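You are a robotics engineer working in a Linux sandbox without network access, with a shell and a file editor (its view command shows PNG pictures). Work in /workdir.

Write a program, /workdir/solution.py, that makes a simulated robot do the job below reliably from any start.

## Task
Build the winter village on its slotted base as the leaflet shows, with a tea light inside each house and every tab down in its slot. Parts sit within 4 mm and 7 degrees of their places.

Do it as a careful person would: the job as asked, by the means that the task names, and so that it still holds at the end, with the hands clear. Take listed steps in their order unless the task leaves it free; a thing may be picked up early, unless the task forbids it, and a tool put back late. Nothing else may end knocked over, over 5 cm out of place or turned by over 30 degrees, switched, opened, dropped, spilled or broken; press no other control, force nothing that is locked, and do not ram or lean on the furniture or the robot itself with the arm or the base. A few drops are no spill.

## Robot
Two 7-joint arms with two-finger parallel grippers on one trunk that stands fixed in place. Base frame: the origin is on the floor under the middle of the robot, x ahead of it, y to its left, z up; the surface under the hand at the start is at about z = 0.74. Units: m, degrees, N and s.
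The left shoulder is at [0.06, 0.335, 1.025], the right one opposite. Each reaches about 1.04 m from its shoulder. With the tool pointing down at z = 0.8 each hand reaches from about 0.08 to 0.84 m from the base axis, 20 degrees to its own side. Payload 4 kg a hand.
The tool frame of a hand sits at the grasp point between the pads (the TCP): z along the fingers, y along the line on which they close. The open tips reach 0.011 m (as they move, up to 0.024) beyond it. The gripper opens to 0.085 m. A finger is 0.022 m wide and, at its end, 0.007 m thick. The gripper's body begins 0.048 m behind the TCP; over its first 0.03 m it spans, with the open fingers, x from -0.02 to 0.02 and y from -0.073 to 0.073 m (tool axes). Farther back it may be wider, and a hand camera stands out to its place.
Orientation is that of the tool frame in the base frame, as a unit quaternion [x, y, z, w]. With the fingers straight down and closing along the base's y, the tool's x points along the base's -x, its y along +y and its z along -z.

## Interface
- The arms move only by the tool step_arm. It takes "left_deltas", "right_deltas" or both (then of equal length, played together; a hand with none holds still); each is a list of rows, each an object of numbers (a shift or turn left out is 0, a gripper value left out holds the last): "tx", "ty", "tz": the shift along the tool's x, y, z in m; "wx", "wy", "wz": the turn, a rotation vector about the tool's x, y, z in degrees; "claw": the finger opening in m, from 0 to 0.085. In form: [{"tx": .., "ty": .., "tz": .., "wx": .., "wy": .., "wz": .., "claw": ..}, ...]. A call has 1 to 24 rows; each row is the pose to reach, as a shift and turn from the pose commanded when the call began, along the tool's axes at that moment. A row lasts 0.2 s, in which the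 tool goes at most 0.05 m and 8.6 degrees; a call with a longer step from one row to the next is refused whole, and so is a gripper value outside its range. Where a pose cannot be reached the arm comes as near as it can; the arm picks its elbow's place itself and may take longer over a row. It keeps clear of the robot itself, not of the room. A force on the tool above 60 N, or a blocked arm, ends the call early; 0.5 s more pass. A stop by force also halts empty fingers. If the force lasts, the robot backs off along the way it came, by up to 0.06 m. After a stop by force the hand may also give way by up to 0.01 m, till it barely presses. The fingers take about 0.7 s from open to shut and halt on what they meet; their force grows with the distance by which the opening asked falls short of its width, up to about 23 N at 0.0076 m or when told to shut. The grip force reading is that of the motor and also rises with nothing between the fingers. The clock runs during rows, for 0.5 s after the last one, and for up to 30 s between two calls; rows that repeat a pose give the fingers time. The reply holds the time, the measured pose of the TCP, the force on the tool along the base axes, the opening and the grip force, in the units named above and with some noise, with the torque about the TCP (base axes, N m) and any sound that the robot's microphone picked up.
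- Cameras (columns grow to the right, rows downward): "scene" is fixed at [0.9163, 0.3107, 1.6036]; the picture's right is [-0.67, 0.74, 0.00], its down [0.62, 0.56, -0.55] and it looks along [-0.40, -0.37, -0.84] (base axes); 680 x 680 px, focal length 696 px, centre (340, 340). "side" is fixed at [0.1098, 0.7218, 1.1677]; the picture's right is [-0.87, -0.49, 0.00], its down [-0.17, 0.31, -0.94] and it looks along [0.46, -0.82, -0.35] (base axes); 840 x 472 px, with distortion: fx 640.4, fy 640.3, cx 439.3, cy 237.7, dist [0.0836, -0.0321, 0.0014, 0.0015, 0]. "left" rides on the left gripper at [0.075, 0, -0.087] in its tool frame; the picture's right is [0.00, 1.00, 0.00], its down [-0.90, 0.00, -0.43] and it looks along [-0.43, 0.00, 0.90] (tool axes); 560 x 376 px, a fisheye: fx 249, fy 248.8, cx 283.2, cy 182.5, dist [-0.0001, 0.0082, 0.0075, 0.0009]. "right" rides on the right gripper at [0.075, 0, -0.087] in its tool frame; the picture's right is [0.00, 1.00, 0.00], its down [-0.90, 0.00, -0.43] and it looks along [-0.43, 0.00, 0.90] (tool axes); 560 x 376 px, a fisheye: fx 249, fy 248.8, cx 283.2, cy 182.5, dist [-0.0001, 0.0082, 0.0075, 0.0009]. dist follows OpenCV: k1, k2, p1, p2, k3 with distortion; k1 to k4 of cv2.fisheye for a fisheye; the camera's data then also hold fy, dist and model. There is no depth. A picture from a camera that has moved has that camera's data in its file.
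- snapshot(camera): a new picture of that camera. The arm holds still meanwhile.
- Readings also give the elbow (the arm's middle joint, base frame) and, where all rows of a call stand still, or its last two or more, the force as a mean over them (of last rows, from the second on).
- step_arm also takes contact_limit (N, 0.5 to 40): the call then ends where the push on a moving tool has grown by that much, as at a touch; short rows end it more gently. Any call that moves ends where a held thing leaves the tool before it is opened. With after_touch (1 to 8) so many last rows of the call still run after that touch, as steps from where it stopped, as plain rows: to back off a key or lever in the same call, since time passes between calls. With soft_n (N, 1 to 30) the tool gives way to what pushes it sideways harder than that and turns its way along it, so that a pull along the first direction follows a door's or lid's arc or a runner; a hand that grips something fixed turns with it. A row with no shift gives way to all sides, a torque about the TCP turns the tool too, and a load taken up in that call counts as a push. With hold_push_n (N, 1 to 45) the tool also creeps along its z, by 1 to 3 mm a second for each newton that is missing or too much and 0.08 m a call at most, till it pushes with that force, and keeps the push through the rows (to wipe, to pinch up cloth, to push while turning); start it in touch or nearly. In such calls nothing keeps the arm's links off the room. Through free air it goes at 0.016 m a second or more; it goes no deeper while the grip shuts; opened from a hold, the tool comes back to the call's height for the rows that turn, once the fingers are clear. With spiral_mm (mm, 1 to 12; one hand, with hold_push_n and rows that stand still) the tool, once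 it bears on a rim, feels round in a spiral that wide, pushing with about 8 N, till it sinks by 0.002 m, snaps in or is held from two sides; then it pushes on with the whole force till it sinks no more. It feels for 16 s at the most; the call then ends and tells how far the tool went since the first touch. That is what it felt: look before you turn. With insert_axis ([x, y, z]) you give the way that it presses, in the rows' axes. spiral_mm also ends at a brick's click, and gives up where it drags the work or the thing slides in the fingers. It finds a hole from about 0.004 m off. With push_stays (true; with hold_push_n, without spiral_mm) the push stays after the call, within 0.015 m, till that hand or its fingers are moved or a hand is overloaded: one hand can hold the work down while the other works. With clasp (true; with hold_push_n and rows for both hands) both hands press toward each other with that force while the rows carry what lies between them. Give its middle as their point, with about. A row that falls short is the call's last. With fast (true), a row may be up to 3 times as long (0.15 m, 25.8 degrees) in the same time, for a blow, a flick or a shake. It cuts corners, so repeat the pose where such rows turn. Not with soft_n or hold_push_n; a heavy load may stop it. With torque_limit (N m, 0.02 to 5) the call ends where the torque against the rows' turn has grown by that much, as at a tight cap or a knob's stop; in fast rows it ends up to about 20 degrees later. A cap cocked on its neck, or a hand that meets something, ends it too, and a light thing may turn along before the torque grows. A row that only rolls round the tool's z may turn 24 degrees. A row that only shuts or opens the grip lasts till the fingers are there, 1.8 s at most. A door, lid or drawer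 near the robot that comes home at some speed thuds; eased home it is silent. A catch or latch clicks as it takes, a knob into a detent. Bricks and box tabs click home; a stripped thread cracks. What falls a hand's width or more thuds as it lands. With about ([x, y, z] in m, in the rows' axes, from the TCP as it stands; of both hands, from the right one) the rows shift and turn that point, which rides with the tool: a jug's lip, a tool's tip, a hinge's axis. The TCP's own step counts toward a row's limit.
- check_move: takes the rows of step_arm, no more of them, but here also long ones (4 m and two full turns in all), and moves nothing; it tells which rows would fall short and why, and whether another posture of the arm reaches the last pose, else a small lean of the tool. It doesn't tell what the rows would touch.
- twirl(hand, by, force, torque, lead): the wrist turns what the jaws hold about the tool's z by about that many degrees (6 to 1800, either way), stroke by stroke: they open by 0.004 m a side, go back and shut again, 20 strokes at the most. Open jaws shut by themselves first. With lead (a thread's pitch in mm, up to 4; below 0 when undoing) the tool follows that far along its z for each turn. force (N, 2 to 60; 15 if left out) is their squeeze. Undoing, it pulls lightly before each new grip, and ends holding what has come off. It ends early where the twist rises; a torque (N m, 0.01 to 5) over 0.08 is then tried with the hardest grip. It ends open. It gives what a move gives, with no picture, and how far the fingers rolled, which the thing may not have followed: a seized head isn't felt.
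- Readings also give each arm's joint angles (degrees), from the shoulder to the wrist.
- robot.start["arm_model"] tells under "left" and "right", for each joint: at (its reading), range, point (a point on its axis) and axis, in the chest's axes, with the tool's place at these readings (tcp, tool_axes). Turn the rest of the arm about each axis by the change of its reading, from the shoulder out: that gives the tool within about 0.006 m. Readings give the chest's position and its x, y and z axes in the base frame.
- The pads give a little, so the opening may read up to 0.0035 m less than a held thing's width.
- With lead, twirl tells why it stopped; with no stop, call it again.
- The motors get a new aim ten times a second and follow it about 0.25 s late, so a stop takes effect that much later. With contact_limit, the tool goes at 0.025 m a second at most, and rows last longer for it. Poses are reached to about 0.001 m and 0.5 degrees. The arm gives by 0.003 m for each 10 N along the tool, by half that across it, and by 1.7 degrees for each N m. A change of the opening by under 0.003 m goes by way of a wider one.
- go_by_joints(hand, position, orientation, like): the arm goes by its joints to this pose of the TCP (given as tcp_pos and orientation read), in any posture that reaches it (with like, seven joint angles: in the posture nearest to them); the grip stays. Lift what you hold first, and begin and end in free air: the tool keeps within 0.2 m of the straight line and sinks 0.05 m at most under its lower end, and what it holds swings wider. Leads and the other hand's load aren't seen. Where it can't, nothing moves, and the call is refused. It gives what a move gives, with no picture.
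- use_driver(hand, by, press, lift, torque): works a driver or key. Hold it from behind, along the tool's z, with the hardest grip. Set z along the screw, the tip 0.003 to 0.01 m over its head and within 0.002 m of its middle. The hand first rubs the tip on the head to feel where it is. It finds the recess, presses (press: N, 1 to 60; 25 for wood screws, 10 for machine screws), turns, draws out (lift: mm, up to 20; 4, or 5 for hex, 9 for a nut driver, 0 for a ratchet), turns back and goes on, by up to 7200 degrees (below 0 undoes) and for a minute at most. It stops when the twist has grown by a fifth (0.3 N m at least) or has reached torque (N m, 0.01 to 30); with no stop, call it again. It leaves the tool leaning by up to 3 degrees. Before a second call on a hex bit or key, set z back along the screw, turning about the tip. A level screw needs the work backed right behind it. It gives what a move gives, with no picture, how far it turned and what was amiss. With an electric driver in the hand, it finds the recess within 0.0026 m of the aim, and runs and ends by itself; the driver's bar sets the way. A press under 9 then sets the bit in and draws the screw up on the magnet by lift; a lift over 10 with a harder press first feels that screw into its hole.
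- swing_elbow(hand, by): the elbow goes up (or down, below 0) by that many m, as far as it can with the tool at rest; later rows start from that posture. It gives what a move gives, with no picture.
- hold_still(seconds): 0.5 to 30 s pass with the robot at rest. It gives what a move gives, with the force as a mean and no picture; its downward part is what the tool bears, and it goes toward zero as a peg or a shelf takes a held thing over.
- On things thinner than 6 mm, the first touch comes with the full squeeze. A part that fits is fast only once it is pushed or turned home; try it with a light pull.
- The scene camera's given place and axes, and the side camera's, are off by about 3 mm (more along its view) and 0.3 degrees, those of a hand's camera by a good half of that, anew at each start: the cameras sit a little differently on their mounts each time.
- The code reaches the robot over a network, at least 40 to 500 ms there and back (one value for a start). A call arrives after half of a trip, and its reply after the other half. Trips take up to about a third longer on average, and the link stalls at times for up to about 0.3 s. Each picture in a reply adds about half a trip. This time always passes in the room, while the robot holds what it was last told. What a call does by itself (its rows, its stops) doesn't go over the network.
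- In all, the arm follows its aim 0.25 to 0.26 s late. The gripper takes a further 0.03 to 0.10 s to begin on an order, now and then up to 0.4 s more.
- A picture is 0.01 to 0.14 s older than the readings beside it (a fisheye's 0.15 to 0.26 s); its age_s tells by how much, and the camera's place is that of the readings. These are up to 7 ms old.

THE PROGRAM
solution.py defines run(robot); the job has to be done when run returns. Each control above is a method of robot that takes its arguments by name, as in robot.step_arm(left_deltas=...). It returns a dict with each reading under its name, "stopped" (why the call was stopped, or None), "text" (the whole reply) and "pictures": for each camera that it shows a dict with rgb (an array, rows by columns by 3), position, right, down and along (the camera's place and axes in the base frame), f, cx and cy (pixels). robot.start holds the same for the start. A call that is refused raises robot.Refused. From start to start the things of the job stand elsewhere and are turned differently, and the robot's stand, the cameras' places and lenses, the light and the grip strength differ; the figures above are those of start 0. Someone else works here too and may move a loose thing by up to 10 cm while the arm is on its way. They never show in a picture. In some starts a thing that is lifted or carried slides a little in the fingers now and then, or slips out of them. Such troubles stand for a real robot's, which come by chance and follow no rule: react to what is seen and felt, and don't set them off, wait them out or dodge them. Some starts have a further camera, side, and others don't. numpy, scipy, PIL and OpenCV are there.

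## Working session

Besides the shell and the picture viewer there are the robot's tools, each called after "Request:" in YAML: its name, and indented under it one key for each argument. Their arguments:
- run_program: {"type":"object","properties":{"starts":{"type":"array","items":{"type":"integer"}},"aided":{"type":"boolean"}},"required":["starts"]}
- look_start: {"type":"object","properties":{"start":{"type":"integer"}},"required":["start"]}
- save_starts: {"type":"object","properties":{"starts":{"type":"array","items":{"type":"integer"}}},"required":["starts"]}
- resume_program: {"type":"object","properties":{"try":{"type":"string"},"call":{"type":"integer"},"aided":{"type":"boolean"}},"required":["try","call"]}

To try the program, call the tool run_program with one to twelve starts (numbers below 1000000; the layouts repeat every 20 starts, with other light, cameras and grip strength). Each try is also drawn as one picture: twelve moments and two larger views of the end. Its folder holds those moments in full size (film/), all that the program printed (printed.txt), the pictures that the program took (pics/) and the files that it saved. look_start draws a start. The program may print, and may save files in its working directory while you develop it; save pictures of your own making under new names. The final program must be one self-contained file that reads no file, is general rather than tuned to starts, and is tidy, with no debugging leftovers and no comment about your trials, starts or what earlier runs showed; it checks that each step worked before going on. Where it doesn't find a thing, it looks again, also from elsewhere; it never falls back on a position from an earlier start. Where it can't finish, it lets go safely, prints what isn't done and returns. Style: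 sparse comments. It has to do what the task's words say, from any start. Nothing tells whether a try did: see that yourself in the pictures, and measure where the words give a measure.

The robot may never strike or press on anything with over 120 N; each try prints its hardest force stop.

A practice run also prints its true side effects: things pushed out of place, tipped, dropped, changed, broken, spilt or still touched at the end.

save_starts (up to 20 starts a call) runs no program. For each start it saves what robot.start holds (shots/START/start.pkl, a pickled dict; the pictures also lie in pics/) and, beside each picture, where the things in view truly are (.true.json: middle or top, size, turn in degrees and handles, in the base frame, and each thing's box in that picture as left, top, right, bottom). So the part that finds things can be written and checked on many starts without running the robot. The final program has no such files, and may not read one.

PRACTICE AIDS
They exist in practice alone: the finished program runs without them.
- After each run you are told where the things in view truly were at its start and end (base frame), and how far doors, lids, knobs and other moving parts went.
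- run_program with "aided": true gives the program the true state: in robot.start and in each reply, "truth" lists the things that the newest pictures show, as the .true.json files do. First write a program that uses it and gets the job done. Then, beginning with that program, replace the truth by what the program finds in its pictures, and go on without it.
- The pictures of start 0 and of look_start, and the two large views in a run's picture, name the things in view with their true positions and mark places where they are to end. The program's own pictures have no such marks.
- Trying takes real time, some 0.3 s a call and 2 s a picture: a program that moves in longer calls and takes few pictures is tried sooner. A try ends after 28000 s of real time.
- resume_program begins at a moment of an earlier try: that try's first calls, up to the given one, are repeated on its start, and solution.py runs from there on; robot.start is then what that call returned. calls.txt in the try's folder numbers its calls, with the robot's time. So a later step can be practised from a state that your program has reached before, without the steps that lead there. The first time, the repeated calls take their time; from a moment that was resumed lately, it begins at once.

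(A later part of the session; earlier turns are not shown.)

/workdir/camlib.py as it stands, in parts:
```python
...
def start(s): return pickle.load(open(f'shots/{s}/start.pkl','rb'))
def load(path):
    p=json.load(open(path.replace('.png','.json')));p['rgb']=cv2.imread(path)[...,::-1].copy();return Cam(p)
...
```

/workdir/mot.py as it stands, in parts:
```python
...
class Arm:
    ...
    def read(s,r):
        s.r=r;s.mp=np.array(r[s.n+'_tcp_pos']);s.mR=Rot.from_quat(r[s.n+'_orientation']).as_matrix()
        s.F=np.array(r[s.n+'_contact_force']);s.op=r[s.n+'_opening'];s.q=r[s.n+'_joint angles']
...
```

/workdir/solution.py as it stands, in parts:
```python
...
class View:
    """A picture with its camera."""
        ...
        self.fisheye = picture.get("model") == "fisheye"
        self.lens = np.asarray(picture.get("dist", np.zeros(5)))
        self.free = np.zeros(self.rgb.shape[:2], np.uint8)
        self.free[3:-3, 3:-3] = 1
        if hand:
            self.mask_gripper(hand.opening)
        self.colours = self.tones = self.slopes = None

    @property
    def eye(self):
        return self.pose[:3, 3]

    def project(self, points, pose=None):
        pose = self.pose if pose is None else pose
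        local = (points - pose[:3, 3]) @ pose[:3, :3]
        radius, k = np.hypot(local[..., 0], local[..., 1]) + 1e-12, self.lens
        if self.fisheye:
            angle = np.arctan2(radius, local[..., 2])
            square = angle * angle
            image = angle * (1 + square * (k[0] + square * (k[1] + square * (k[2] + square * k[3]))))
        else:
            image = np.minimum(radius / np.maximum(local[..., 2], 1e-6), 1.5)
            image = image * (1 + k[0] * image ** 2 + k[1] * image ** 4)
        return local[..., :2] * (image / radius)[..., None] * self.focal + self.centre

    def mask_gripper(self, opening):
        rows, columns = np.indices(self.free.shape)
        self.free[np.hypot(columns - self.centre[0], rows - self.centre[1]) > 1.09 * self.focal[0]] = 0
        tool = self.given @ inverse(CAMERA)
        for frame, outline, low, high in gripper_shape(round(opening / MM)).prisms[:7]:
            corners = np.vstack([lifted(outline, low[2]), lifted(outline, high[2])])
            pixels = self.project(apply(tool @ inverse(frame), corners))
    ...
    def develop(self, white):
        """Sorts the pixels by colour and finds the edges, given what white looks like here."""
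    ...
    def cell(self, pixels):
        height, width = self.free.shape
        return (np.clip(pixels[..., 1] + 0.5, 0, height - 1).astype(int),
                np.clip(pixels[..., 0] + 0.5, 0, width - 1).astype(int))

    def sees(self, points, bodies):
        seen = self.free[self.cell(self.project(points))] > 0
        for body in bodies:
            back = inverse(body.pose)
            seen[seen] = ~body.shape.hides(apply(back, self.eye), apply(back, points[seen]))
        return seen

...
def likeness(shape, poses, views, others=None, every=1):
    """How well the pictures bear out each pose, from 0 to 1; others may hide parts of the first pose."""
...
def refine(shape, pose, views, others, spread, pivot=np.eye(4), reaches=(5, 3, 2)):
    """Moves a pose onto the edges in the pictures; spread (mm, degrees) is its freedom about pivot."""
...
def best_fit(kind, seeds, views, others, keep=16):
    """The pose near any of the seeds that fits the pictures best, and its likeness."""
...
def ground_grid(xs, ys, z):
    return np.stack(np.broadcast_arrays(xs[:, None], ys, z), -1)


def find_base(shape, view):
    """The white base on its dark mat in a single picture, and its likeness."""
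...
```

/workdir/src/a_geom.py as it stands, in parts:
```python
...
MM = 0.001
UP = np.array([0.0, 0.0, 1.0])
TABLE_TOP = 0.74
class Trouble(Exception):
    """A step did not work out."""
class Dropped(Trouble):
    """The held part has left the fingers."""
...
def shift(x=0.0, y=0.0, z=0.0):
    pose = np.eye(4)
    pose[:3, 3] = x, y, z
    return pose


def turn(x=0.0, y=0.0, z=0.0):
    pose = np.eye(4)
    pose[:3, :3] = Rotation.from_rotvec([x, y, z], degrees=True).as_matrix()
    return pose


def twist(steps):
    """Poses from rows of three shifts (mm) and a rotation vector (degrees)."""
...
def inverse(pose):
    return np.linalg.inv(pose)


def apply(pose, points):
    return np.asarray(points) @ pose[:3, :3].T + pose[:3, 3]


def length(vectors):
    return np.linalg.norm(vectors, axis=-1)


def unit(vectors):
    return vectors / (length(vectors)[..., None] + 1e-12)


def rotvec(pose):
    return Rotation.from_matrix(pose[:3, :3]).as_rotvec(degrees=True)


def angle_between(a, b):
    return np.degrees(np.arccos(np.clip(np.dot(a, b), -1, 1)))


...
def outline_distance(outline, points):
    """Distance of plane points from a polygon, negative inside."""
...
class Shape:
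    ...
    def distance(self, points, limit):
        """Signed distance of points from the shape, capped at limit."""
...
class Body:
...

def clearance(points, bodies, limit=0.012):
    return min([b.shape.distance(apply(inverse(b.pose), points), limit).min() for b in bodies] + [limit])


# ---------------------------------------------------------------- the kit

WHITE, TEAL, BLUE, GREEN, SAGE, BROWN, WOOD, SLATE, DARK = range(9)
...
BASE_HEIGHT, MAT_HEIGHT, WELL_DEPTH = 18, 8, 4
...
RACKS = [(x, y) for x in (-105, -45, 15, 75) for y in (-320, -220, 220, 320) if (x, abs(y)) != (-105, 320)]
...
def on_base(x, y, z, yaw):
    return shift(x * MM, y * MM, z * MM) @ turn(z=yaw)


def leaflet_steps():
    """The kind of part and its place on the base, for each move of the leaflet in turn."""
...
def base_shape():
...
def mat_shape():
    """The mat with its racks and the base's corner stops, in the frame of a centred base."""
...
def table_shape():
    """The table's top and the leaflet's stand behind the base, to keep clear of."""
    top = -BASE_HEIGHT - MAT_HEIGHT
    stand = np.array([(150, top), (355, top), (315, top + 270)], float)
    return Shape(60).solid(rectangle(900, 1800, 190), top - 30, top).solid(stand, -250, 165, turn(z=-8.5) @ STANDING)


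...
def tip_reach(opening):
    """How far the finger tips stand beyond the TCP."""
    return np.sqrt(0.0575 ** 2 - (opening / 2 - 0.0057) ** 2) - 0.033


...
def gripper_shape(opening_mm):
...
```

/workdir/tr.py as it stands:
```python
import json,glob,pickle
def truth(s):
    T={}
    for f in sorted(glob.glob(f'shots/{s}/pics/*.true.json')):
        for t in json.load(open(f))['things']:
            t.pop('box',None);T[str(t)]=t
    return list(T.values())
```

```bash
cd /workdir && python3 - <<'E'
import pickle,numpy as np
from tr import truth
r=pickle.load(open('shots/0/start.pkl','rb'))
for h in ('left','right'):
    m=r['arm_model'][h]
    print(h,m.keys() if isinstance(m,dict) else type(m))
    for k,v in m.items(): print('  ',k,v)
for s in range(20):
    T=truth(s);K=np.array([t for t in T if t['name']=='tall fir crown'][0]['centre'][:2])-[.015,.22]
    r=pickle.load(open(f'shots/{s}/start.pkl','rb'))
    print(s,K.round(3),[ (t['name'][:2],tuple(((np.array(t['centre'][:2])-K)*1000).round().astype(int).tolist()),t['tilt']) for t in T if 'roof' in t['name'] or 'light' in t['name']])
E
grep -h "the held thing" -r runs/007_start8/printed.txt | head; grep -n "held thing" -B6 -A2 runs/007_start8/calls.txt | cut -c1-250 | head -30
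```

```text
left dict_keys(['at', 'range', 'point', 'axis', 'slides', 'tcp', 'tool_axes'])
   at [-2.32, 13.25, -30.65, 88.6, 6.82, 80.03, 151.14]
   range [[-175.0, 175.0], [-126.0, 126.0], [-175.0, 175.0], [2.0, 145.0], [-175.0, 175.0], [-117.0, 117.0], [-175.0, 175.0]]
   point [[0.06, 0.33, -0.1284], [0.0598, 0.3354, 0.0], [0.1077, 0.3437, 0.2048], [0.1529, 0.34, 0.4103], [0.3298, 0.2354, 0.3749], [0.4211, 0.185, 0.3566], [0.421, 0.1848, 0.1891]]
   axis [[0.0, 0.0, -1.0], [-0.0405, 0.9992, 0.0], [0.229, 0.0093, 0.9734], [0.4609, 0.8797, -0.1168], [0.8628, -0.475, -0.1733], [0.4823, 0.876, 0.0], [0.0, 0.0001, -1.0]]
   slides [False, False, False, False, False, False, False]
   tcp [0.421, 0.1848, 0.0471]
   tool_axes [[-1.0, -0.0005, 0.0], [-0.0005, 1.0, 0.0001], [0.0, 0.0001, -1.0]]
right dict_keys(['at', 'range', 'point', 'axis', 'slides', 'tcp', 'tool_axes'])
   at [-26.92, 31.88, -67.75, 80.01, 29.33, 87.07, 141.03]
   range [[-175.0, 175.0], [-126.0, 126.0], [-175.0, 175.0], [2.0, 145.0], [-175.0, 175.0], [-117.0, 117.0], [-175.0, 175.0]]
   point [[0.06, -0.33, -0.1284], [0.0576, -0.3348, 0.0], [0.1538, -0.3908, 0.1786], [0.2495, -0.4367, 0.3604], [0.408, -0.3014, 0.3532], [0.4901, -0.2347, 0.3479], [0.4903, -0.2345, 0.1805]]
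   axis [[0.0, 0.0, 1.0], [0.4527, 0.8917, 0.0], [-0.471, 0.2391, -0.8491], [-0.5294, 0.6934, 0.4888], [-0.7767, -0.6279, 0.0496], [-0.6287, 0.7776, -0.0004], [-0.0014, -0.0006, 1.0]]
   slides [False, False, False, False, False, False, False]
   tcp [0.4905, -0.2344, 0.0384]
   tool_axes [[-1.0, 0.0002, -0.0014], [0.0002, 1.0, 0.0006], [0.0014, 0.0006, -1.0]]
0 [ 0.585 -0.01 ] [('bl', (-133, -97), 0), ('ba', (-228, 202), 15), ('te', (-128, 86), 0), ('ba', (-151, -13), 0)]
1 [0.435 0.14 ] [('bl', (-150, -140), 0), ('ba', (-155, -287), 0), ('te', (-175, 306), 0), ('ba', (-224, -112), 17)]
2 [0.485 0.09 ] [('bl', (-172, -171), 0), ('ba', (-146, 216), 0), ('te', (-132, 74), 0), ('ba', (129, -94), 24)]
3 [0.435 0.09 ] [('bl', (-196, -62), 8), ('ba', (-150, -232), 0), ('te', (-161, 103), 0), ('ba', (-152, 215), 0)]
4 [0.485 0.04 ] [('bl', (-166, -302), 0), ('ba', (-181, 276), 0), ('te', (-129, 24), 0), ('ba', (-202, 42), 0)]
5 [0.485 0.09 ] [('bl', (-193, -111), 0), ('ba', (-176, -233), 0), ('te', (-159, 69), 0), ('ba', (-202, 211), 0)]
6 [0.485 0.09 ] [('bl', (-132, -55), 0), ('ba', (-125, 134), 0), ('te', (-201, 117), 0), ('ba', (-225, -68), 17)]
7 [ 0.485 -0.06 ] [('bl', (-192, -222), 7), ('ba', (-115, -65), 0), ('te', (-158, 113), 0), ('ba', (-178, 235), 0)]
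8 [ 0.485 -0.06 ] [('bl', (-102, -313), 0), ('ba', (-199, 147), 0), ('te', (-192, -119), 0), ('ba', (-204, 230), 0)]
9 [0.485 0.04 ] [('bl', (-188, -248), 0), ('ba', (-227, -104), 15), ('te', (-204, 127), 7), ('ba', (-182, 217), 0)]
10 [ 0.435 -0.01 ] [('bl', (-192, -197), 0), ('ba', (-129, -299), 0), ('te', (-175, 237), 0), ('ba', (-156, 321), 0)]
11 [0.435 0.04 ] [('bl', (-168, -209), 0), ('ba', (-202, 209), 0), ('te', (-110, 369), 7), ('ba', (-223, -18), 19)]
12 [0.435 0.04 ] [('bl', (-137, -318), 0), ('ba', (128, -131), 28), ('te', (-124, 52), 0), ('ba', (-191, -36), 0)]
13 [0.485 0.09 ] [('bl', (-173, -179), 0), ('ba', (-196, 18), 0), ('te', (136, 305), 7), ('ba', (-221, -78), 21)]
14 [0.485 0.04 ] [('bl', (-193, -257), 0), ('ba', (-90, -314), 0), ('te', (-109, 319), 0), ('ba', (-109, 82), 0)]
15 [ 0.435 -0.06 ] [('bl', (-174, -28), 0), ('ba', (-184, 228), 0), ('te', (-181, 145), 0), ('ba', (-219, 66), 25)]
16 [0.535 0.04 ] [('bl', (-198, -92), 0), ('ba', (112, 21), 0), ('te', (-159, 311), 0), ('ba', (-159, -265), 0)]
17 [0.585 0.04 ] [('bl', (-174, -250), 0), ('ba', (131, -152), 21), ('te', (-150, 140), 0), ('ba', (-223, 166), 19)]
18 [0.535 0.14 ] [('bl', (-53, -421), 7), ('ba', (-201, -66), 0), ('te', (41, 407), 7), ('ba', (108, 22), 0)]
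19 [0.485 0.14 ] [('bl', (-136, -323), 0), ('ba', (-115, -27), 0), ('te', (-220, -22), 14), ('ba', (-146, 331), 0)]
STOP stopped in row 7 (left hand): the held thing left the tool; the commanded pose is now the measured one
```

```bash
cd /workdir && cat > src/c_arm.py <<'E'


# ---------------------------------------------------------------- moving

def tool_pose(x, y, z, yaw, tilt_x=0.0, tilt_y=0.0):
    return shift(x, y, z) @ turn(tilt_x, tilt_y) @ turn(z=yaw) @ turn(y=180)


def eased(rows):
    """Fractions of a move that would take so many rows at full speed, starting and ending gently."""
    for n in range(1, 1000):
        speeds = np.minimum(np.minimum(np.arange(1, n + 1), np.arange(n, 0, -1) - 0.6) / 3, 1)
        if speeds.sum() >= rows:
            return speeds.cumsum() / speeds.sum()


class Hand:
    def __init__(self, robot, name, readings):
        self.robot, self.name, self.readings = robot, name, readings
        self.side = 1 if name == "left" else -1
        self.shoulder = np.add(readings["chest position"], robot.start["arm_model"][name]["point"][1])
        self.aim, self.mount = self.pose, np.eye(4)
        self.part = self.hold = None
        self.width = 0.0

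    @property
    def pose(self):
        pose = shift(*self.readings[f"{self.name}_tcp_pos"])
        pose[:3, :3] = Rotation.from_quat(self.readings[f"{self.name}_orientation"]).as_matrix()
        return pose

    @property
    def opening(self):
        return float(np.clip(self.readings[f"{self.name}_opening"], 0, 0.085))

    @property
    def body(self):
        return Body(gripper_shape(round(self.opening / MM)), self.pose)

    def state(self, pose):
        """The arguments of tool_pose, with the yaw unwound into this wrist's range."""
        x, up = pose[:3, 0], -pose[:3, 2]
        level = x[:2] - up[:2] * x[2] / (1 + up[2] + 1e-9)
        yaw = np.degrees(np.arctan2(-level[1], -level[0]))
        tilt = unit(np.array([-up[1], up[0]])) * angle_between(up, UP)
        return np.array([*pose[:3, 3], self.side * ((self.side * yaw + 20) % 360 - 20), *tilt])

    def strain(self, pose, height=0.0):
        """How awkward a pose is for the arm, also when raised to a height; infinite if out of reach."""
        state = self.state(pose)
        wrist = pose[:3, 3] - 0.31 * pose[:3, 2] - self.shoulder
        spans = length(np.array([wrist, wrist + UP * max(height - state[2], 0)]))
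        stretch, roll, tilt = abs(spans - 0.492).max(), abs(self.side * state[3] - 160), length(state[4:])
        if stretch > 0.23 or roll > 118 or tilt > 95:
            return np.inf
        return max(stretch - 0.19, 0) * 40 + (roll / 118) ** 2 + tilt / 20

    def rows(self, poses, claw=None):
        rows = []
        for step in inverse(self.aim) @ np.array(poses):
            row = dict(zip(("tx", "ty", "tz", "wx", "wy", "wz"), np.r_[step[:3, 3], rotvec(step)].tolist()))
            rows.append(row if claw is None else dict(row, claw=float(claw)))
        return {f"{self.name}_deltas": rows}

    def path(self, waypoints, step, angle=8.0, spacing=eased):
        legs, start = [], self.state(self.aim)
        for end in map(self.state, waypoints):
            change = end - start
            rows = max(length(change[:3]) / step, (abs(change[3]) + length(change[4:])) / angle)
            if rows > 0.002:
                legs.append([tool_pose(*(start + change * share)) for share in spacing(rows)])
            start = end
        return legs

    def can_follow(self, *waypoints):
        legs = self.path(waypoints, 0.5, 100, lambda rows: np.linspace(0, 1, int(rows) + 2)[1:])
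        try:
            reply = self.robot.check_move(**self.rows(sum(legs, [self.aim])))
        except self.robot.Refused:
            return False
        return not any("fall short" in key for key in reply)

    def take(self, reply):
        self.readings.update(reply)
        stopped = reply["stopped"] or ""
        if stopped or any("out of reach" in key for key in reply):
            self.aim = self.pose
        if self.part:
            if "left the tool" in stopped or self.opening < min(self.width - 0.0015, 0.7 * self.width):
                self.part.pose = self.pose @ self.hold
                part, self.part = self.part, None
                raise Dropped(f"the {part.kind.name} slipped out of the fingers")
            self.part.pose = self.pose @ self.hold
        return stopped

    def play(self, poses, claw=None, **options):
        """One call of step_arm; returns why it was stopped, if it was."""
        rows, self.aim = self.rows(poses, claw), poses[-1]
        return self.take(self.robot.step_arm(**rows, **options))

    def move(self, *waypoints, step=0.045, claw=None):
        calls = [[]]
        for leg in self.path(waypoints, step) + [[waypoints[-1]]]:
            if len(calls[-1]) + len(leg) > 24 >= len(leg):
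                calls.append([])
            for pose in leg:
                if len(calls[-1]) == 24:
                    calls.append([])
                calls[-1].append(pose)
        for poses in calls:
            stopped = self.play(poses, claw)
            if stopped or length((self.pose - poses[-1])[:3, 3]) > 0.02 or self.aim is not poses[-1]:
                self.aim = self.pose
                raise Trouble(f"the {self.name} arm did not get there: {stopped or 'out of reach'}")

    def swing(self, pose):
        """Goes by the joints, into a posture with the elbow up and out."""
        roll = 160 - self.side * self.state(pose)[3]
        try:
            reply = self.robot.go_by_joints(
                hand=self.name, position=pose[:3, 3].tolist(), like=[-25.0, 20.0, -35.0, 90.0, 12.0, 78.0, roll],
                orientation=Rotation.from_matrix(pose[:3, :3]).as_quat().tolist())
        except self.robot.Refused as refusal:
            raise Trouble(f"the {self.name} arm cannot get there: {refusal}")
        self.aim = pose
        if self.take(reply):
            raise Trouble(f"the {self.name} arm was stopped")

    def settle(self, target, point, tolerance=0.0004):
        """Trims the pose until a point that rides with the tool is where the target has it."""
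        for _ in range(4):
            error = apply(target, point) - apply(self.pose, point)
            if length(error[:2]) < tolerance and abs(error[2]) < 2 * tolerance:
                return
            self.play([shift(*0.8 * error) @ self.aim] * 2)

    def feel(self, way, limit, step=0.002):
        """Goes along a way until the push has grown by limit; tells whether it did."""
        count = int(np.ceil(length(way) / step))
        poses = [shift(*(way * (k + 1) / count)) @ self.aim for k in range(count)]
        return any(self.play(poses[k:k + 24], contact_limit=limit) for k in range(0, count, 24))

    def spiral(self, radius_mm):
        down = (-UP @ self.aim[:3, :3]).tolist()
        self.play([self.aim] * 10, hold_push_n=9, spiral_mm=radius_mm, insert_axis=down)
        self.aim = self.pose

    def grasp(self, part, width):
        self.play([self.aim] * 2, claw=0)
        if not width - min(0.004, width / 2) < self.opening < width + 0.004:
            raise Trouble(f"the fingers did not close on the {part.kind.name}")
        self.part, self.width, self.hold = part, width, inverse(self.pose) @ part.pose

    def release(self, room=0.008):
        self.part = None
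        self.play([self.aim] * 2, claw=min(self.opening + room, 0.085))


# ---------------------------------------------------------------- gripping

class Grip:
    """A pose of the tool on a part, given by where the finger tips are."""

    def __init__(self, tips, width, cost):
        self.pose, self.width, self.cost = tips @ turn(y=180) @ shift(z=-tip_reach(width)), width, cost


@lru_cache(maxsize=None)
def grips_of(kind):
    grips, leans = [], range(-28, 29, 7)
    if kind.form == "card":
        pad = ground_grid(np.arange(-10, 11, 2), np.arange(1, 30, 2), 0).reshape(-1, 3)[:, [0, 2, 1]] * MM
        for offset, depth, lean in product(range(-16, 17, 8), (25, 20, 15, 11), leans):
            tips = shift(offset * MM, 0, kind.height - depth * MM) @ turn(y=lean)
            area = 4 * (outline_distance(kind.outline, apply(tips, pad)[:, ::2] / MM) < 0).sum()
            if area > 110:
                cost = abs(lean) / 14 + abs(offset) / 8 + (25 - depth) / 7
                grips += [Grip(tips @ turn(z=yaw), 0.003, cost) for yaw in (0, 180)]
    elif kind.form == "roof":
        for yaw, depth, lean in product(range(0, 360, 90), (14, 11), leans):
            tips = shift(z=kind.height - depth * MM) @ turn(z=yaw) @ turn(y=lean)
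            grips.append(Grip(tips, 0.014, abs(lean) / 14 + (14 - depth) / 4 + 0.3 * (yaw % 180 == 0)))
    else:
        for yaw, height, lean in product(range(0, 360, 15), (7.5, 10), leans):
            tips = shift(z=height * MM) @ turn(z=yaw) @ turn(y=lean) @ shift(x=-5 * MM * np.tan(np.radians(lean)))
            grips.append(Grip(tips, 0.036, abs(lean) / 10 + (height - 7.5) / 3))
    return grips
E
python3 - <<'E'
s=open('/workdir/src/a_geom.py').read()
a=s.index("def clearance(");b=s.index("# ---------------------------------------------------------------- the kit")
s=s[:a].rstrip()+'''

    @property
    def skin(self):
        return apply(self.pose, self.shape.skin)

    def clear_of(self, others, margin):
        for other in others:
            between = inverse(other.pose) @ self.pose
            for a, b, pose in ((self, other, between), (other, self, inverse(between))):
                if b.shape.distance(apply(pose, a.shape.skin), margin).min() < margin:
                    return False
        return True


'''+s[b:]
open('/workdir/src/a_geom.py','w').write(s)
E
cat > src/d_bench.py <<'E'


# ---------------------------------------------------------------- the bench

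LIKE = 0.5


class Part(Body):
    def __init__(self, kind, pose):
        super().__init__(kind.shape, pose)
        self.kind, self.place = kind, None

    @property
    def centre(self):
        return apply(self.pose, self.kind.middle)


class Bench:
    """What is known of the things on the table, and how the hands get about over them."""

    def __init__(self, robot):
        readings = dict(robot.start)
        self.robot, self.hands = robot, [Hand(robot, name, readings) for name in ("left", "right")]
        self.base, self.mat, self.table = Body(base_shape()), Body(mat_shape()), Body(table_shape())
        self.steps, self.parts = leaflet_steps(), []

    def bodies(self, *without):
        return [body for body in [self.base, self.mat] + self.parts if body not in without]

    def other(self, hand):
        return self.hands[hand is self.hands[0]]

    def missing(self):
        kinds = [kind for kind, _ in self.steps]
        for part in self.parts:
            kinds.remove(part.kind)
        return kinds

    def ceiling(self):
        return max(body.skin[:, 2].max() for body in self.bodies(*(hand.part for hand in self.hands))) + 0.015

    def raised(self, hand, pose):
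        """The pose, lifted till the hand and its load are over everything."""
        points = gripper_shape(10).skin
        if hand.part:
            points = np.vstack([points, apply(hand.hold, hand.part.shape.skin)])
        ceiling = max(self.ceiling(), self.base.pose[2, 3] + 0.09)
        return shift(z=max(ceiling - apply(pose, points)[:, 2].min(), 0)) @ pose

    def travel(self, hand, target, claw=None):
        waypoints = self.raised(hand, hand.aim), self.raised(hand, target), target
        if not hand.can_follow(*waypoints):
            hand.move(shift(z=0.05) @ waypoints[0])
            hand.swing(shift(z=0.05) @ waypoints[1])
            waypoints = waypoints[1:]
        hand.move(*waypoints, claw=claw)

    def rest_pose(self, hand, aside=0.0):
        y = max(hand.side * self.mat.pose[1, 3] + 0.40, aside)
        return tool_pose(0.42, hand.side * y, self.mat.pose[2, 3] + 0.2, 90 * hand.side, -30 * hand.side)

    def go(self, hand, target, claw=None):
        """Travels to a pose once the other hand is out of the way."""
        other = self.other(hand)
        needed = max(other.side * pose[1, 3] for pose in (hand.aim, target, target @ shift(z=-0.25))) + 0.28
        if other.side * other.aim[1, 3] < needed - 0.01:
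            self.travel(other, self.rest_pose(other, needed))
        self.travel(hand, target, claw)

    def look(self, hand):
        """A picture from a hand, white-balanced on the base and the mat."""
        view = View(self.robot.snapshot(camera=hand.name)["pictures"][hand.name], hand)
        if length((hand.pose - hand.aim)[:3, 3]) > 0.0025 or length(rotvec(inverse(hand.pose) @ hand.aim)) > 0.8:
            hand.aim = hand.pose
        whites = [np.full((3, 3), 210.0)]
        for body, colour, shade in ((self.base, WHITE, 1.0), (self.mat, SLATE, (0.365, 0.413, 0.414))):
            points = apply(body.pose, body.shape.faces[body.shape.face_colours == colour, 0])
            points = points[view.sees(points, self.bodies() + [self.other(hand).body])]
            whites.append(view.rgb[view.cell(view.project(points))] / shade + 0.1)
        whites = np.vstack(whites)
        return view.develop(np.median(whites / whites[:, 1:2], 0) * np.median(whites[:, 1]))

    def look_from(self, hand, pose, claw=None):
        self.go(hand, pose, claw)
        return self.look(hand)

    def over_mat(self, hand, x, y, z, yaw, tilt_x=0.0, tilt_y=0.0):
        """A tool pose over the kit, given for the left hand and mirrored for the right."""
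        return tool_pose(*apply(self.mat.pose, (x, hand.side * y, z)), hand.side * yaw, hand.side * tilt_x, tilt_y)

    def find_kit(self):
        hands = {hand.name: hand for hand in self.hands}
        found = [find_base(self.base.shape, View(picture, hands.get(name)))
                 for name, picture in self.robot.start["pictures"].items()]
        for hand in self.hands:
            hand.swing(tool_pose(0.42, 0.36 * hand.side, TABLE_TOP + 0.32, 90 * hand.side))
        for hand, x in product(self.hands, (0.45, 0.6)):
            if max(score for _, score in found) < LIKE:
                home = hand.aim
                hand.move(tool_pose(x, 0.12 * hand.side, TABLE_TOP + 0.34, 180 * hand.side))
                picture = self.robot.snapshot(camera=hand.name)["pictures"][hand.name]
                found.append(find_base(self.base.shape, View(picture, hand)))
                hand.move(home)
        pose, score = max(found, key=lambda f: f[1])
        if score < LIKE:
            raise Trouble("the base is nowhere to be seen")
        self.base.pose = self.mat.pose = self.table.pose = pose

    def calibrate(self, hand):
        stations = [(0, 0.07, 0.10, 90, -25), (0.01, 0.03, 0.05, 90), (-0.01, 0.02, 0.06, 180),
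                    (-0.03, 0.02, 0.10, 200, 0, -20), (0, -0.02, 0.05, 265)]
        self.go(hand, self.over_mat(hand, *stations[0]), 0.085)
        views = [self.look(hand)]
        for station in stations[1:]:
            hand.move(self.over_mat(hand, *station))
            views.append(self.look(hand))
        pose, hand.mount = calibrate(self.base, views)
        if likeness(self.base.shape, pose[None], views, [])[0] < LIKE:
            raise Trouble(f"the {hand.name} camera does not show the base")
        self.base.pose = self.mat.pose = self.table.pose = pose

    def survey(self, hand):
        stations = [(-0.08, 0.06, 0.2, 200), (-0.16, 0.27, 0.19, 180), (0.05, 0.28, 0.18, 180),
                    (0.04, 0.10, 0.19, 180)]
        return [self.look_from(hand, self.over_mat(hand, *station), 0.085) for station in stations]

    def find_racked(self, views):
        kinds = [kind for kind in self.missing() if kind.form == "card"]
        trials = twist([(x, 0, 0, lean, 0, 0) for x in (0, -2, 2, -4, 4) for lean in (0, -2, 2)])
        racks = [self.mat.pose @ on_base(x, y, -BASE_HEIGHT, 90) @ trials for x, y in RACKS]
        near = [sorted(views, key=lambda view: length(view.eye - poses[0, :3, 3]))[:4] for poses in racks]
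        scores = {kind: np.array([likeness(kind.shape, *rack) for rack in zip(racks, near)]) for kind in set(kinds)}
        table = np.array([scores[kind] for kind in kinds])
        found = {rack: Part(kinds[k], racks[rack][table[k, rack].argmax()])
                 for k, rack in zip(*linear_sum_assignment(-table.max(2)))}
        self.parts += found.values()
        for rack, part in found.items():
            if self.update(part, near[rack]) < LIKE - 0.1:
                self.parts.remove(part)

    def racked(self, part):
        local = inverse(self.mat.pose) @ part.pose
        return part.kind.form == "card" and local[2, 2] > 0.99 and abs(local[2, 3] + BASE_HEIGHT * MM) < 0.003

    def update(self, part, views):
        """Fits a loose part to new pictures; returns its likeness."""
        spread = [3, 1, 0.2, 1.5, 0.3, 0.7] if self.racked(part) else [4, 4, 2, 4, 4, 4]
        part.pose = refine(part.shape, part.pose, views, self.bodies(part), spread, reaches=(4, 2, 2))
        return likeness(part.shape, part.pose[None], views, self.bodies(part))[0]

    def spots(self, colour, views, count=6):
        """Places on and around the mat that show a colour which no known part accounts for."""
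        grid = ground_grid(np.arange(-0.33, 0.26, 0.006), np.arange(-0.54, 0.54, 0.006), -0.003)
        points = apply(self.mat.pose, grid).reshape(-1, 3)
        votes, seen = np.zeros(len(points)), np.full(len(points), 0.5)
        for view in views:
            clear = view.sees(points, [self.base, self.table] + self.parts) * (length(points - view.eye) < 0.5)
            clear[clear] = view.sees(points[clear] + 0.012 * unit(points[clear] - view.eye), [self.base, self.table])
            votes += clear * view.colours[view.cell(view.project(points))][:, colour]
            seen += clear
        share = cv2.blur((votes / seen).reshape(grid.shape[:2]), (5, 5)).ravel()
        spots = []
        while len(spots) < count and share.max() > 0.3:
            around = (length(points - points[share.argmax()]) < 0.03) * share ** 2
            spots.append(around @ points / around.sum())
            share[length(points - spots[-1]) < 0.045] = 0
        return spots

    def find_loose(self, views):
        for colour in {kind.colour for kind in self.missing()}:
            fits = []
            for spot in self.spots(colour, views):
                near = sorted((view for view in views if view.sees(spot[None], [])[0]),
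                              key=lambda view: length(view.eye - spot))[:3]
                for kind in {kind for kind in self.missing() if kind.colour == colour}:
                    seeds = [shift(*spot) @ shift(x, y, z) @ turn(z=yaw) @ shift(*-kind.middle)
                             for x, y in product((-0.01, 0, 0.01), repeat=2) for z in (-0.006, 0.006)
                             for yaw in range(0, 180, 15)]
                    fits.append((*best_fit(kind, seeds, near, self.bodies()), kind))
            for pose, score, kind in sorted(fits, key=lambda fit: -fit[1]):
                part = Part(kind, pose)
                if score > LIKE and kind in self.missing() and all(
                        length(part.centre - known.centre) > 0.025 for known in self.parts):
                    self.parts.append(part)

    def take_stock(self):
        self.find_kit()
        views = []
        for hand in self.hands:
            self.calibrate(hand)
            views += self.survey(hand)
        self.find_racked(views)
        self.find_loose(views)
E
cat > src/z_debug.py <<'E'


# ======== development only
import pickle as _pk, time as _time, traceback as _tb
np.set_printoptions(precision=2, suppress=True, linewidth=220)
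_LOG = []; _REC = []; _T = {}; _B = [None]
def log(*a):
    b = _B[0]
    with open('log.txt', 'a') as f: print(f"[{b.hands[0].readings['clock'] if b else 0:.0f}]", *a, file=f)
def _d(a, b):
    r = inverse(a) @ b
    return np.r_[r[:3, 3] * 1e3, rotvec(r)].round(1)
class _Spy:
    def __init__(s, robot):
        s._r = robot; s.start = robot.start; s.Refused = robot.Refused; s.n = 0
    def __getattr__(s, name):
        def call(**kw):
            s.n += 1
            try: r = getattr(s._r, name)(**kw)
            except s.Refused as e:
                log('REFUSED', s.n, name, str(e)[:200]); raise
            if name == 'snapshot':
                _T['truth'] = r.get('truth'); _T['pic'] = r['pictures'][kw['camera']]
            if name == 'check_move':
                k = {k: v for k, v in r.items() if 'fall short' in k}
                if k: log('  check_move', s.n, str(k)[:300])
            elif name != 'snapshot':
                if r.get('stopped') and 'as much' not in r['stopped'] and 'it sank' not in r['stopped']: log('  stopped', s.n, r['stopped'][:160])
                k = {k: v for k, v in r.items() if 'reach' in k or 'sound' in k or 'heard' in k or 'microphone' in k}
                if k: log('  note', s.n, str(k)[:300])
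            return r
        return call
def _wrap(cls, name, after=None, before=None):
    f = getattr(cls, name)
    def g(self, *a, **k):
        pre = before(self, *a) if before else None
        try: r = f(self, *a, **k)
        except Trouble as e:
            if not getattr(e, 'seen', 0): log('TROUBLE in', name, 'call', _B[0].robot.n, ':', e)
            e.seen = 1; raise
        if after: after(self, r, pre, *a)
        return r
    setattr(cls, name, g)
def _truth(part):
    T = _T.get('truth')
    if isinstance(T, dict): T = T.get('things', sum([v if isinstance(v, list) else [] for v in T.values()], []))
    T = [t for t in T or [] if all(w in t['name'] for w in part.kind.name.split()) and 'centre' in t]
    if not T: return ''
    t = min(T, key=lambda t: length(t['centre'] - part.centre))
    return f"truth-est {(t['centre'] - apply(part.pose, [0, 0, part.kind.height / 2])) * 1e3} tilt {t.get('tilt')}/{angle_between(part.pose[:3, 2], UP):.0f}"
def _looked(self, view, pre, hand):
    _REC.append(dict(n=self.robot.n, hand=hand.name, pic=dict(_T['pic'], rgb=cv2.imencode('.png', _T['pic']['rgb'])[1]), pose=hand.pose, opening=hand.opening, mount=hand.mount,
                     other=(self.other(hand).pose, self.other(hand).opening), base=self.base.pose, mat=self.mat.pose, truth=_T['truth'],
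                     why=[f.name for f in _tb.extract_stack() if f.name not in ('g', '_looked', 'look_from', '<listcomp>')][-1],
                     parts=[(p.kind.name, p.pose, p.place, [h.name for h in self.hands if h.part is p]) for p in self.parts]))
_wrap(Bench, '__init__', lambda s, r, p, *a: _B.__setitem__(0, s))
_wrap(Bench, 'look', _looked)
_wrap(Bench, 'calibrate', lambda s, r, p, h: log('cal', h.name, s.base.pose[:3, 3] * 1e3, _d(np.eye(4), h.mount)))
_wrap(Bench, 'update', lambda s, r, p, part, v: log('  update', part.kind.name, f'{r:.2f}', _d(p, part.pose), _truth(part)), lambda s, part, v: part.pose)
_wrap(Bench, 'find_loose', lambda s, r, p, v: log('loose', [(q.kind.name, q.centre.round(3), _truth(q)) for q in s.parts[p:]], 'missing', [k.name for k in s.missing()]), lambda s, v: len(s.parts))
_wrap(Hand, 'swing', lambda s, r, p, pose: log('  swing', s.name, s.readings[s.name + '_joint angles']))
E
cat > src/x_test.py <<'E'
def run(robot):
    b=Bench(_Spy(robot))
    _wrap(Hand,'move',lambda s,r,p,*a: log('  move',s.name,s.state(s.pose),s.readings[s.name+'_joint angles']))
    try: b.take_stock()
    except Exception: log(_tb.format_exc())
    _pk.dump(_REC,open('rec.pkl','wb'))
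E
cat src/[a-e]_*.py src/z_debug.py src/x_test.py > solution.py; python3 -c "import solution"
```

```text
(no output)
```

Request:
run_program:
  starts: [12,17,19]
  aided: true

```text
start 12: the program ran to its end; ended at 76 s after 50 calls; force stops 0; side effects: none; picture: runs/008_start12/film.png
truly, at the start (base frame, m): blue gable wall middle [0.511, 0.26, 0.783], turned -90.0 degrees; blue side wall middle [0.451, -0.28, 0.772], turned -90.0 degrees; blue gable wall middle [0.391, -0.18, 0.783], turned -90.0 degrees; blue side wall middle [0.511, 0.36, 0.772], turned -90.0 degrees; blue chimney roof middle [0.298, -0.278, 0.771], turned 65.0 degrees; battery tea light middle [0.563, -0.091, 0.762], turned -86.0 degrees; teal gable wall middle [0.452, -0.18, 0.794], turned -90.0 degrees; teal side wall middle [0.391, 0.26, 0.781], turned -90.0 degrees; teal gable wall middle [0.512, -0.28, 0.794], turned -90.0 degrees; teal side wall middle [0.391, 0.36, 0.781], turned -90.0 degrees; teal chimney roof middle [0.311, 0.092, 0.774], turned 83.0 degrees; battery tea light middle [0.244, 0.004, 0.764], turned -172.0 degrees; tall fir foot middle [0.512, -0.18, 0.788], turned -90.0 degrees; tall fir crown middle [0.45, 0.26, 0.792], turned -90.0 degrees; short fir foot middle [0.451, 0.36, 0.778], turned -90.0 degrees; short fir crown middle [0.39, -0.28, 0.78], turned -90.0 degrees
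truly, at the end (base frame, m): blue gable wall middle [0.511, 0.26, 0.783], turned -90.0 degrees; blue side wall middle [0.451, -0.28, 0.772], turned -90.0 degrees; blue gable wall middle [0.391, -0.18, 0.783], turned -90.0 degrees; blue side wall middle [0.511, 0.36, 0.772], turned -90.0 degrees; blue chimney roof middle [0.298, -0.278, 0.771], turned 65.0 degrees; battery tea light middle [0.563, -0.091, 0.762], turned -86.0 degrees; teal gable wall middle [0.452, -0.18, 0.794], turned -90.0 degrees; teal side wall middle [0.391, 0.26, 0.781], turned -90.0 degrees; teal gable wall middle [0.512, -0.28, 0.794], turned -90.0 degrees; teal side wall middle [0.391, 0.36, 0.781], turned -90.0 degrees; teal chimney roof middle [0.311, 0.092, 0.774], turned 83.0 degrees; battery tea light middle [0.244, 0.004, 0.764], turned -172.0 degrees; tall fir foot middle [0.512, -0.18, 0.788], turned -90.0 degrees; tall fir crown middle [0.45, 0.26, 0.792], turned -90.0 degrees; short fir foot middle [0.451, 0.36, 0.778], turned -90.0 degrees; short fir crown middle [0.39, -0.28, 0.78], turned -90.0 degrees

start 17: the program ran to its end; ended at 75 s after 50 calls; force stops 0; side effects: none; picture: runs/008_start17/film.png
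truly, at the start (base frame, m): blue gable wall middle [0.661, 0.26, 0.783], turned -90.0 degrees; blue side wall middle [0.601, -0.28, 0.772], turned -90.0 degrees; blue gable wall middle [0.541, -0.18, 0.783], turned -90.0 degrees; blue side wall middle [0.661, 0.36, 0.772], turned -90.0 degrees; blue chimney roof middle [0.411, -0.21, 0.771], turned 121.0 degrees; battery tea light middle [0.716, -0.112, 0.761], turned -111.0 degrees; teal gable wall middle [0.602, -0.18, 0.794], turned -90.0 degrees; teal side wall middle [0.541, 0.26, 0.781], turned -90.0 degrees; teal gable wall middle [0.662, -0.28, 0.794], turned -90.0 degrees; teal side wall middle [0.541, 0.36, 0.781], turned -90.0 degrees; teal chimney roof middle [0.435, 0.18, 0.774], turned -90.0 degrees; battery tea light middle [0.362, 0.206, 0.761], turned -144.0 degrees; tall fir foot middle [0.662, -0.18, 0.788], turned -90.0 degrees; tall fir crown middle [0.6, 0.26, 0.792], turned -90.0 degrees; short fir foot middle [0.601, 0.36, 0.778], turned -90.0 degrees; short fir crown middle [0.54, -0.28, 0.78], turned -90.0 degrees
truly, at the end (base frame, m): blue gable wall middle [0.661, 0.26, 0.783], turned -90.0 degrees; blue side wall middle [0.601, -0.28, 0.772], turned -90.0 degrees; blue gable wall middle [0.541, -0.18, 0.783], turned -90.0 degrees; blue side wall middle [0.661, 0.36, 0.772], turned -90.0 degrees; blue chimney roof middle [0.411, -0.21, 0.771], turned 121.0 degrees; battery tea light middle [0.716, -0.112, 0.761], turned -111.0 degrees; teal gable wall middle [0.602, -0.18, 0.794], turned -90.0 degrees; teal side wall middle [0.541, 0.26, 0.781], turned -90.0 degrees; teal gable wall middle [0.662, -0.28, 0.794], turned -90.0 degrees; teal side wall middle [0.541, 0.36, 0.781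], turned -90.0 degrees; teal chimney roof middle [0.435, 0.18, 0.774], turned -90.0 degrees; battery tea light middle [0.362, 0.206, 0.761], turned -144.0 degrees; tall fir foot middle [0.662, -0.18, 0.788], turned -90.0 degrees; tall fir crown middle [0.6, 0.26, 0.792], turned -90.0 degrees; short fir foot middle [0.601, 0.36, 0.778], turned -90.0 degrees; short fir crown middle [0.54, -0.28, 0.78], turned -90.0 degrees

start 19: the program ran to its end; ended at 94 s after 50 calls; force stops 0; side effects: none; picture: runs/008_start19/film.png
truly, at the start (base frame, m): blue gable wall middle [0.561, 0.36, 0.783], turned -90.0 degrees; blue side wall middle [0.501, -0.18, 0.772], turned -90.0 degrees; blue gable wall middle [0.441, -0.08, 0.783], turned -90.0 degrees; blue side wall middle [0.561, 0.46, 0.772], turned -90.0 degrees; blue chimney roof middle [0.349, -0.183, 0.771], turned 65.0 degrees; battery tea light middle [0.37, 0.113, 0.764], turned -77.0 degrees; teal gable wall middle [0.502, -0.08, 0.794], turned -90.0 degrees; teal side wall middle [0.441, 0.36, 0.781], turned -90.0 degrees; teal gable wall middle [0.562, -0.18, 0.794], turned -90.0 degrees; teal side wall middle [0.441, 0.46, 0.781], turned -90.0 degrees; teal chimney roof middle [0.265, 0.118, 0.772], turned -91.0 degrees; battery tea light middle [0.339, 0.471, 0.764], turned 179.0 degrees; tall fir foot middle [0.562, -0.08, 0.788], turned -90.0 degrees; tall fir crown middle [0.5, 0.36, 0.792], turned -90.0 degrees; short fir foot middle [0.501, 0.46, 0.778], turned -90.0 degrees; short fir crown middle [0.44, -0.18, 0.78], turned -90.0 degrees
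truly, at the end (base frame, m): blue gable wall middle [0.561, 0.36, 0.783], turned -90.0 degrees; blue side wall middle [0.501, -0.18, 0.772], turned -90.0 degrees; blue gable wall middle [0.441, -0.08, 0.783], turned -90.0 degrees; blue side wall middle [0.561, 0.46, 0.772], turned -90.0 degrees; blue chimney roof middle [0.349, -0.183, 0.771], turned 65.0 degrees; battery tea light middle [0.37, 0.113, 0.764], turned -77.0 degrees; teal gable wall middle [0.502, -0.08, 0.794], turned -90.0 degrees; teal side wall middle [0.441, 0.36, 0.781], turned -90.0 degrees; teal gable wall middle [0.562, -0.18, 0.794], turned -90.0 degrees; teal side wall middle [0.441, 0.46, 0.781], turned -90.0 degrees; teal chimney roof middle [0.265, 0.118, 0.772], turned -91.0 degrees; battery tea light middle [0.339, 0.471, 0.764], turned 179.0 degrees; tall fir foot middle [0.562, -0.08, 0.788], turned -90.0 degrees; tall fir crown middle [0.5, 0.36, 0.792], turned -90.0 degrees; short fir foot middle [0.501, 0.46, 0.778], turned -90.0 degrees; short fir crown middle [0.44, -0.18, 0.78], turned -90.0 degrees
```

```bash
cd /workdir; grep -v "update\|move" runs/008_start12/log.txt | cut -c1-700;  grep -v "update\|move" runs/008_start17/log.txt | cut -c1-700; cut -c1-700 runs/008_start19/log.txt
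```

```text
[5]   swing left [-40.8, 11.1, -43.1, 94.8, 7.7, 77.2, 86.5]
[9]   swing right [-42.8, 11.8, -46.0, 94.6, 8.7, 77.3, 85.4]
[26] cal left [435.03  39.9  765.48] [ 0.9  1.7  2.6  0.2  0.2 -0.1]
[62] cal right [435.01  40.13 766.13] [-0.9 -0.2  2.5 -0.1  0.   0.3]
[76] loose [('blue roof', array([ 0.3 , -0.28,  0.77]), 'truth-est [-0.45 -0.59 -1.89] tilt 0/1'), ('teal roof', array([0.31, 0.09, 0.78]), 'truth-est [-0.56 -0.09 -0.98] tilt 0/1'), ('tea light', array([ 0.56, -0.09,  0.76]), 'truth-est [ 0.69 -0.25  0.79] tilt 28/26'), ('tea light', array([0.24, 0.  , 0.76]), 'truth-est [-0.57 -0.07  1.1 ] tilt 0/0'), ('bear', array([0.28, 0.09, 0.76]), '')] missing ['blue side wall', 'blue gable wall', 'teal gable wall', 'short fir foot', 'short fir crown']
[5]   swing left [-40.3, 11.2, -42.8, 94.6, 7.9, 77.3, 86.3]
[9]   swing right [-38.8, 11.0, -40.5, 94.5, 7.2, 77.3, 87.2]
[26] cal left [584.89  39.99 765.96] [ 1.2  1.1 -1.8  0.2 -0.   0.2]
[61] cal right [584.97  39.98 765.91] [ 0.6  0.4 -1.   0.1  0.1 -0.1]
[74] loose [('teal roof', array([0.43, 0.18, 0.78]), 'truth-est [ 0.08  0.15 -0.8 ] tilt 0/1'), ('blue roof', array([ 0.41, -0.21,  0.77]), 'truth-est [-0.37  0.28 -1.89] tilt 0/0'), ('tea light', array([ 0.71, -0.11,  0.75]), 'truth-est [ 0.5  -0.    0.59] tilt 21/18'), ('tea light', array([0.36, 0.21, 0.75]), 'truth-est [ 0.75 -0.    2.67] tilt 19/16'), ('bear', array([0.43, 0.2 , 0.76]), '')] missing ['blue side wall', 'blue side wall', 'teal side wall', 'blue gable wall', 'teal gable wall', 'tall fir foot', 'short fir crown']
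[14]   swing left [-42.4, 11.6, -45.1, 94.7, 8.2, 77.2, 86.1]
[18]   swing right [-41.6, 11.4, -44.0, 94.7, 7.9, 77.2, 86.5]
[21]   move left [  0.48   0.21   0.86  89.92 -24.99  -0.15] [-31.2, 39.9, -44.8, 107.2, 3.1, 39.5, 82.2]
[24]   move left [ 0.49  0.17  0.81 90.16 -0.16 -0.  ] [6.2, 39.3, -21.3, 101.2, 19.4, 43.2, 52.5]
[28]   move left [  0.47   0.16   0.83 179.77  -0.    -0.11] [24.5, 34.4, 3.2, 104.3, -2.7, 41.2, -19.6]
[32]   move left [  0.45   0.16   0.86 200.    -0.   -19.88] [48.1, 22.4, 22.7, 124.5, 2.8, 17.1, -50.7]
[36]   move left [  0.48   0.12   0.81 265.06  -0.16   0.01] [44.3, 39.9, 27.7, 100.4, -24.9, 45.8, -89.4]
[36] cal left [485.01 140.13 765.91] [ 1.4  2.   1.1 -0.1  0.  -0.6]
[41]   move left [  0.4    0.2    0.97 199.92   0.25  -0.07] [36.3, 13.4, 19.0, 107.5, -4.7, 59.9, -35.4]
[45]   move left [  0.32   0.41   0.96 180.34   0.11   0.23] [11.8, 1.8, 30.0, 123.4, -1.0, 55.2, 18.4]
[48]   move left [  0.53   0.42   0.95 179.77   0.11   0.11] [7.1, 29.7, 28.0, 88.8, -14.7, 65.3, 24.2]
[52]   move left [  0.52   0.24   0.96 179.77   0.11   0.11] [28.3, 27.9, 26.6, 89.4, -13.2, 65.9, 1.2]
[58]   move left [  0.42   0.54   0.97  90.17 -30.    -0.04] [-40.6, 33.4, 8.1, 83.6, -23.9, 87.3, 144.4]
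[62]   move right [  0.48   0.07   0.87 -89.75  24.83   0.05] [9.0, 46.1, -40.0, 90.5, 13.0, 36.1, 45.3]
[65]   move right [  0.5    0.11   0.82 -90.08   0.    -0.  ] [35.0, 56.6, -23.4, 62.9, 21.5, 64.5, 31.8]
[69]   move right [   0.48    0.12    0.83 -179.89    0.11    0.  ] [46.1, 52.4, -2.2, 65.3, 1.9, 62.2, -48.2]
[72]   move right [   0.45    0.12    0.87 -200.11   -0.02  -19.88] [65.0, 41.8, 13.5, 84.2, 10.7, 44.0, -82.7]
[77]   move right [   0.48    0.16    0.82 -265.06   -0.08   -0.08] [56.1, 58.7, 18.0, 54.8, -16.3, 68.5, -125.4]
[77] cal right [484.85 140.26 766.12] [-0.8  0.3  1.1 -0.1  0.   0.2]
[82]   move right [   0.4     0.08    0.97 -200.04   -0.13   -0.09] [52.3, 34.3, 4.3, 73.8, -2.4, 72.1, -68.1]
[86]   move right [   0.32   -0.13    0.96 -180.34    0.11   -0.  ] [38.2, 9.5, 1.5, 114.1, -0.5, 56.3, -36.7]
[89]   move right [   0.53   -0.14    0.95 -180.34    0.11    0.11] [24.5, 31.8, 4.8, 81.9, -2.9, 66.4, -19.6]
[93]   move right [   0.52    0.04    0.96 -179.89    0.     -0.  ] [40.2, 42.9, 4.0, 59.6, -2.8, 77.7, -36.5]
[93]   update blue side wall 0.38 [-0.1  0.  -0.1  1.5 -0.  -0.1] truth-est [ 0.86 -0.07 -0.02] tilt 2/3
[93]   update blue side wall 0.25 [ 0.7  0.5 -0.   0.6  0.   0.1] truth-est [ 0.25 -0.64 -0.11] tilt 2/1
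[93]   update teal side wall 0.43 [-0.7  0.6 -0.1  1.   0.   0.2] truth-est [-0.77  0.25  0.01] tilt 2/3
[93]   update teal side wall 0.44 [-0.3  2.  -0.1  2.1  0.   0.2] truth-est [ 0.84 -0.15 -0.05] tilt 2/2
[93]   update blue gable wall 0.35 [-0.2  0.7 -0.   0.6  0.   0.4] truth-est [-0.52  0.22 -0.6 ] tilt 2/3
[93]   update blue gable wall 0.63 [ 0.1 -0.5 -0.2  0.9 -0.1  0.2] truth-est [-0.37 -0.44 -0.35] tilt 2/3
[93]   update teal gable wall 0.52 [ 0.3 -0.8 -0.1  0.1  0.   0.2] truth-est [ 0.42 -0.49 -0.42] tilt 2/2
[93]   update teal gable wall 0.37 [ 2.2 -0.9  0.   0.2 -0.  -0. ] truth-est [ 0.57 -0.16 -0.56] tilt 2/2
[93]   update short fir foot 0.32 [-0.   0.1 -0.1  2.   0.  -0.1] truth-est [ 0.14 -0.22 -0.51] tilt 2/0
[93]   update tall fir foot 0.39 [ 1.9 -0.7 -0.   0.4  0.1  0.4] truth-est [0.6  0.05 0.15] tilt 2/2
[93]   update short fir crown 0.38 [ 1.8 -0.4  0.   0.7 -0.   0.2] truth-est [ 0.46 -0.24 -0.13] tilt 0/1
[93]   update tall fir crown 0.47 [ 0.2  0.8 -0.2 -0.8  0.1 -0.5] truth-est [ 0.78 -0.44  0.05] tilt 0/1
[93]   update fence 0.62 [-0.  -0.9 -0.  -1.8  0.  -0. ] 
[93]   update bear 0.30 [ 0.2  0.9  0.   0.5  0.  -0. ] 
[93] loose [('blue roof', array([ 0.35, -0.18,  0.77]), 'truth-est [-0.1  -0.53 -2.12] tilt 0/1'), ('teal roof', array([0.27, 0.12, 0.77]), 'truth-est [-0.37  0.11 -1.51] tilt 14/14'), ('tea light', array([0.37, 0.11, 0.76]), 'truth-est [-0.33 -0.35  0.95] tilt 0/1'), ('tea light', array([0.34, 0.47, 0.76]), 'truth-est [ 1.2  -0.22  1.68] tilt 0/1'), ('bear', array([ 0.37, -0.15,  0.78]), '')] missing ['blue side wall', 'blue side wall', 'blue gable wall', 'teal gable wall', 'short fir foot', 'tall fir foot', 'short fir crown']
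```

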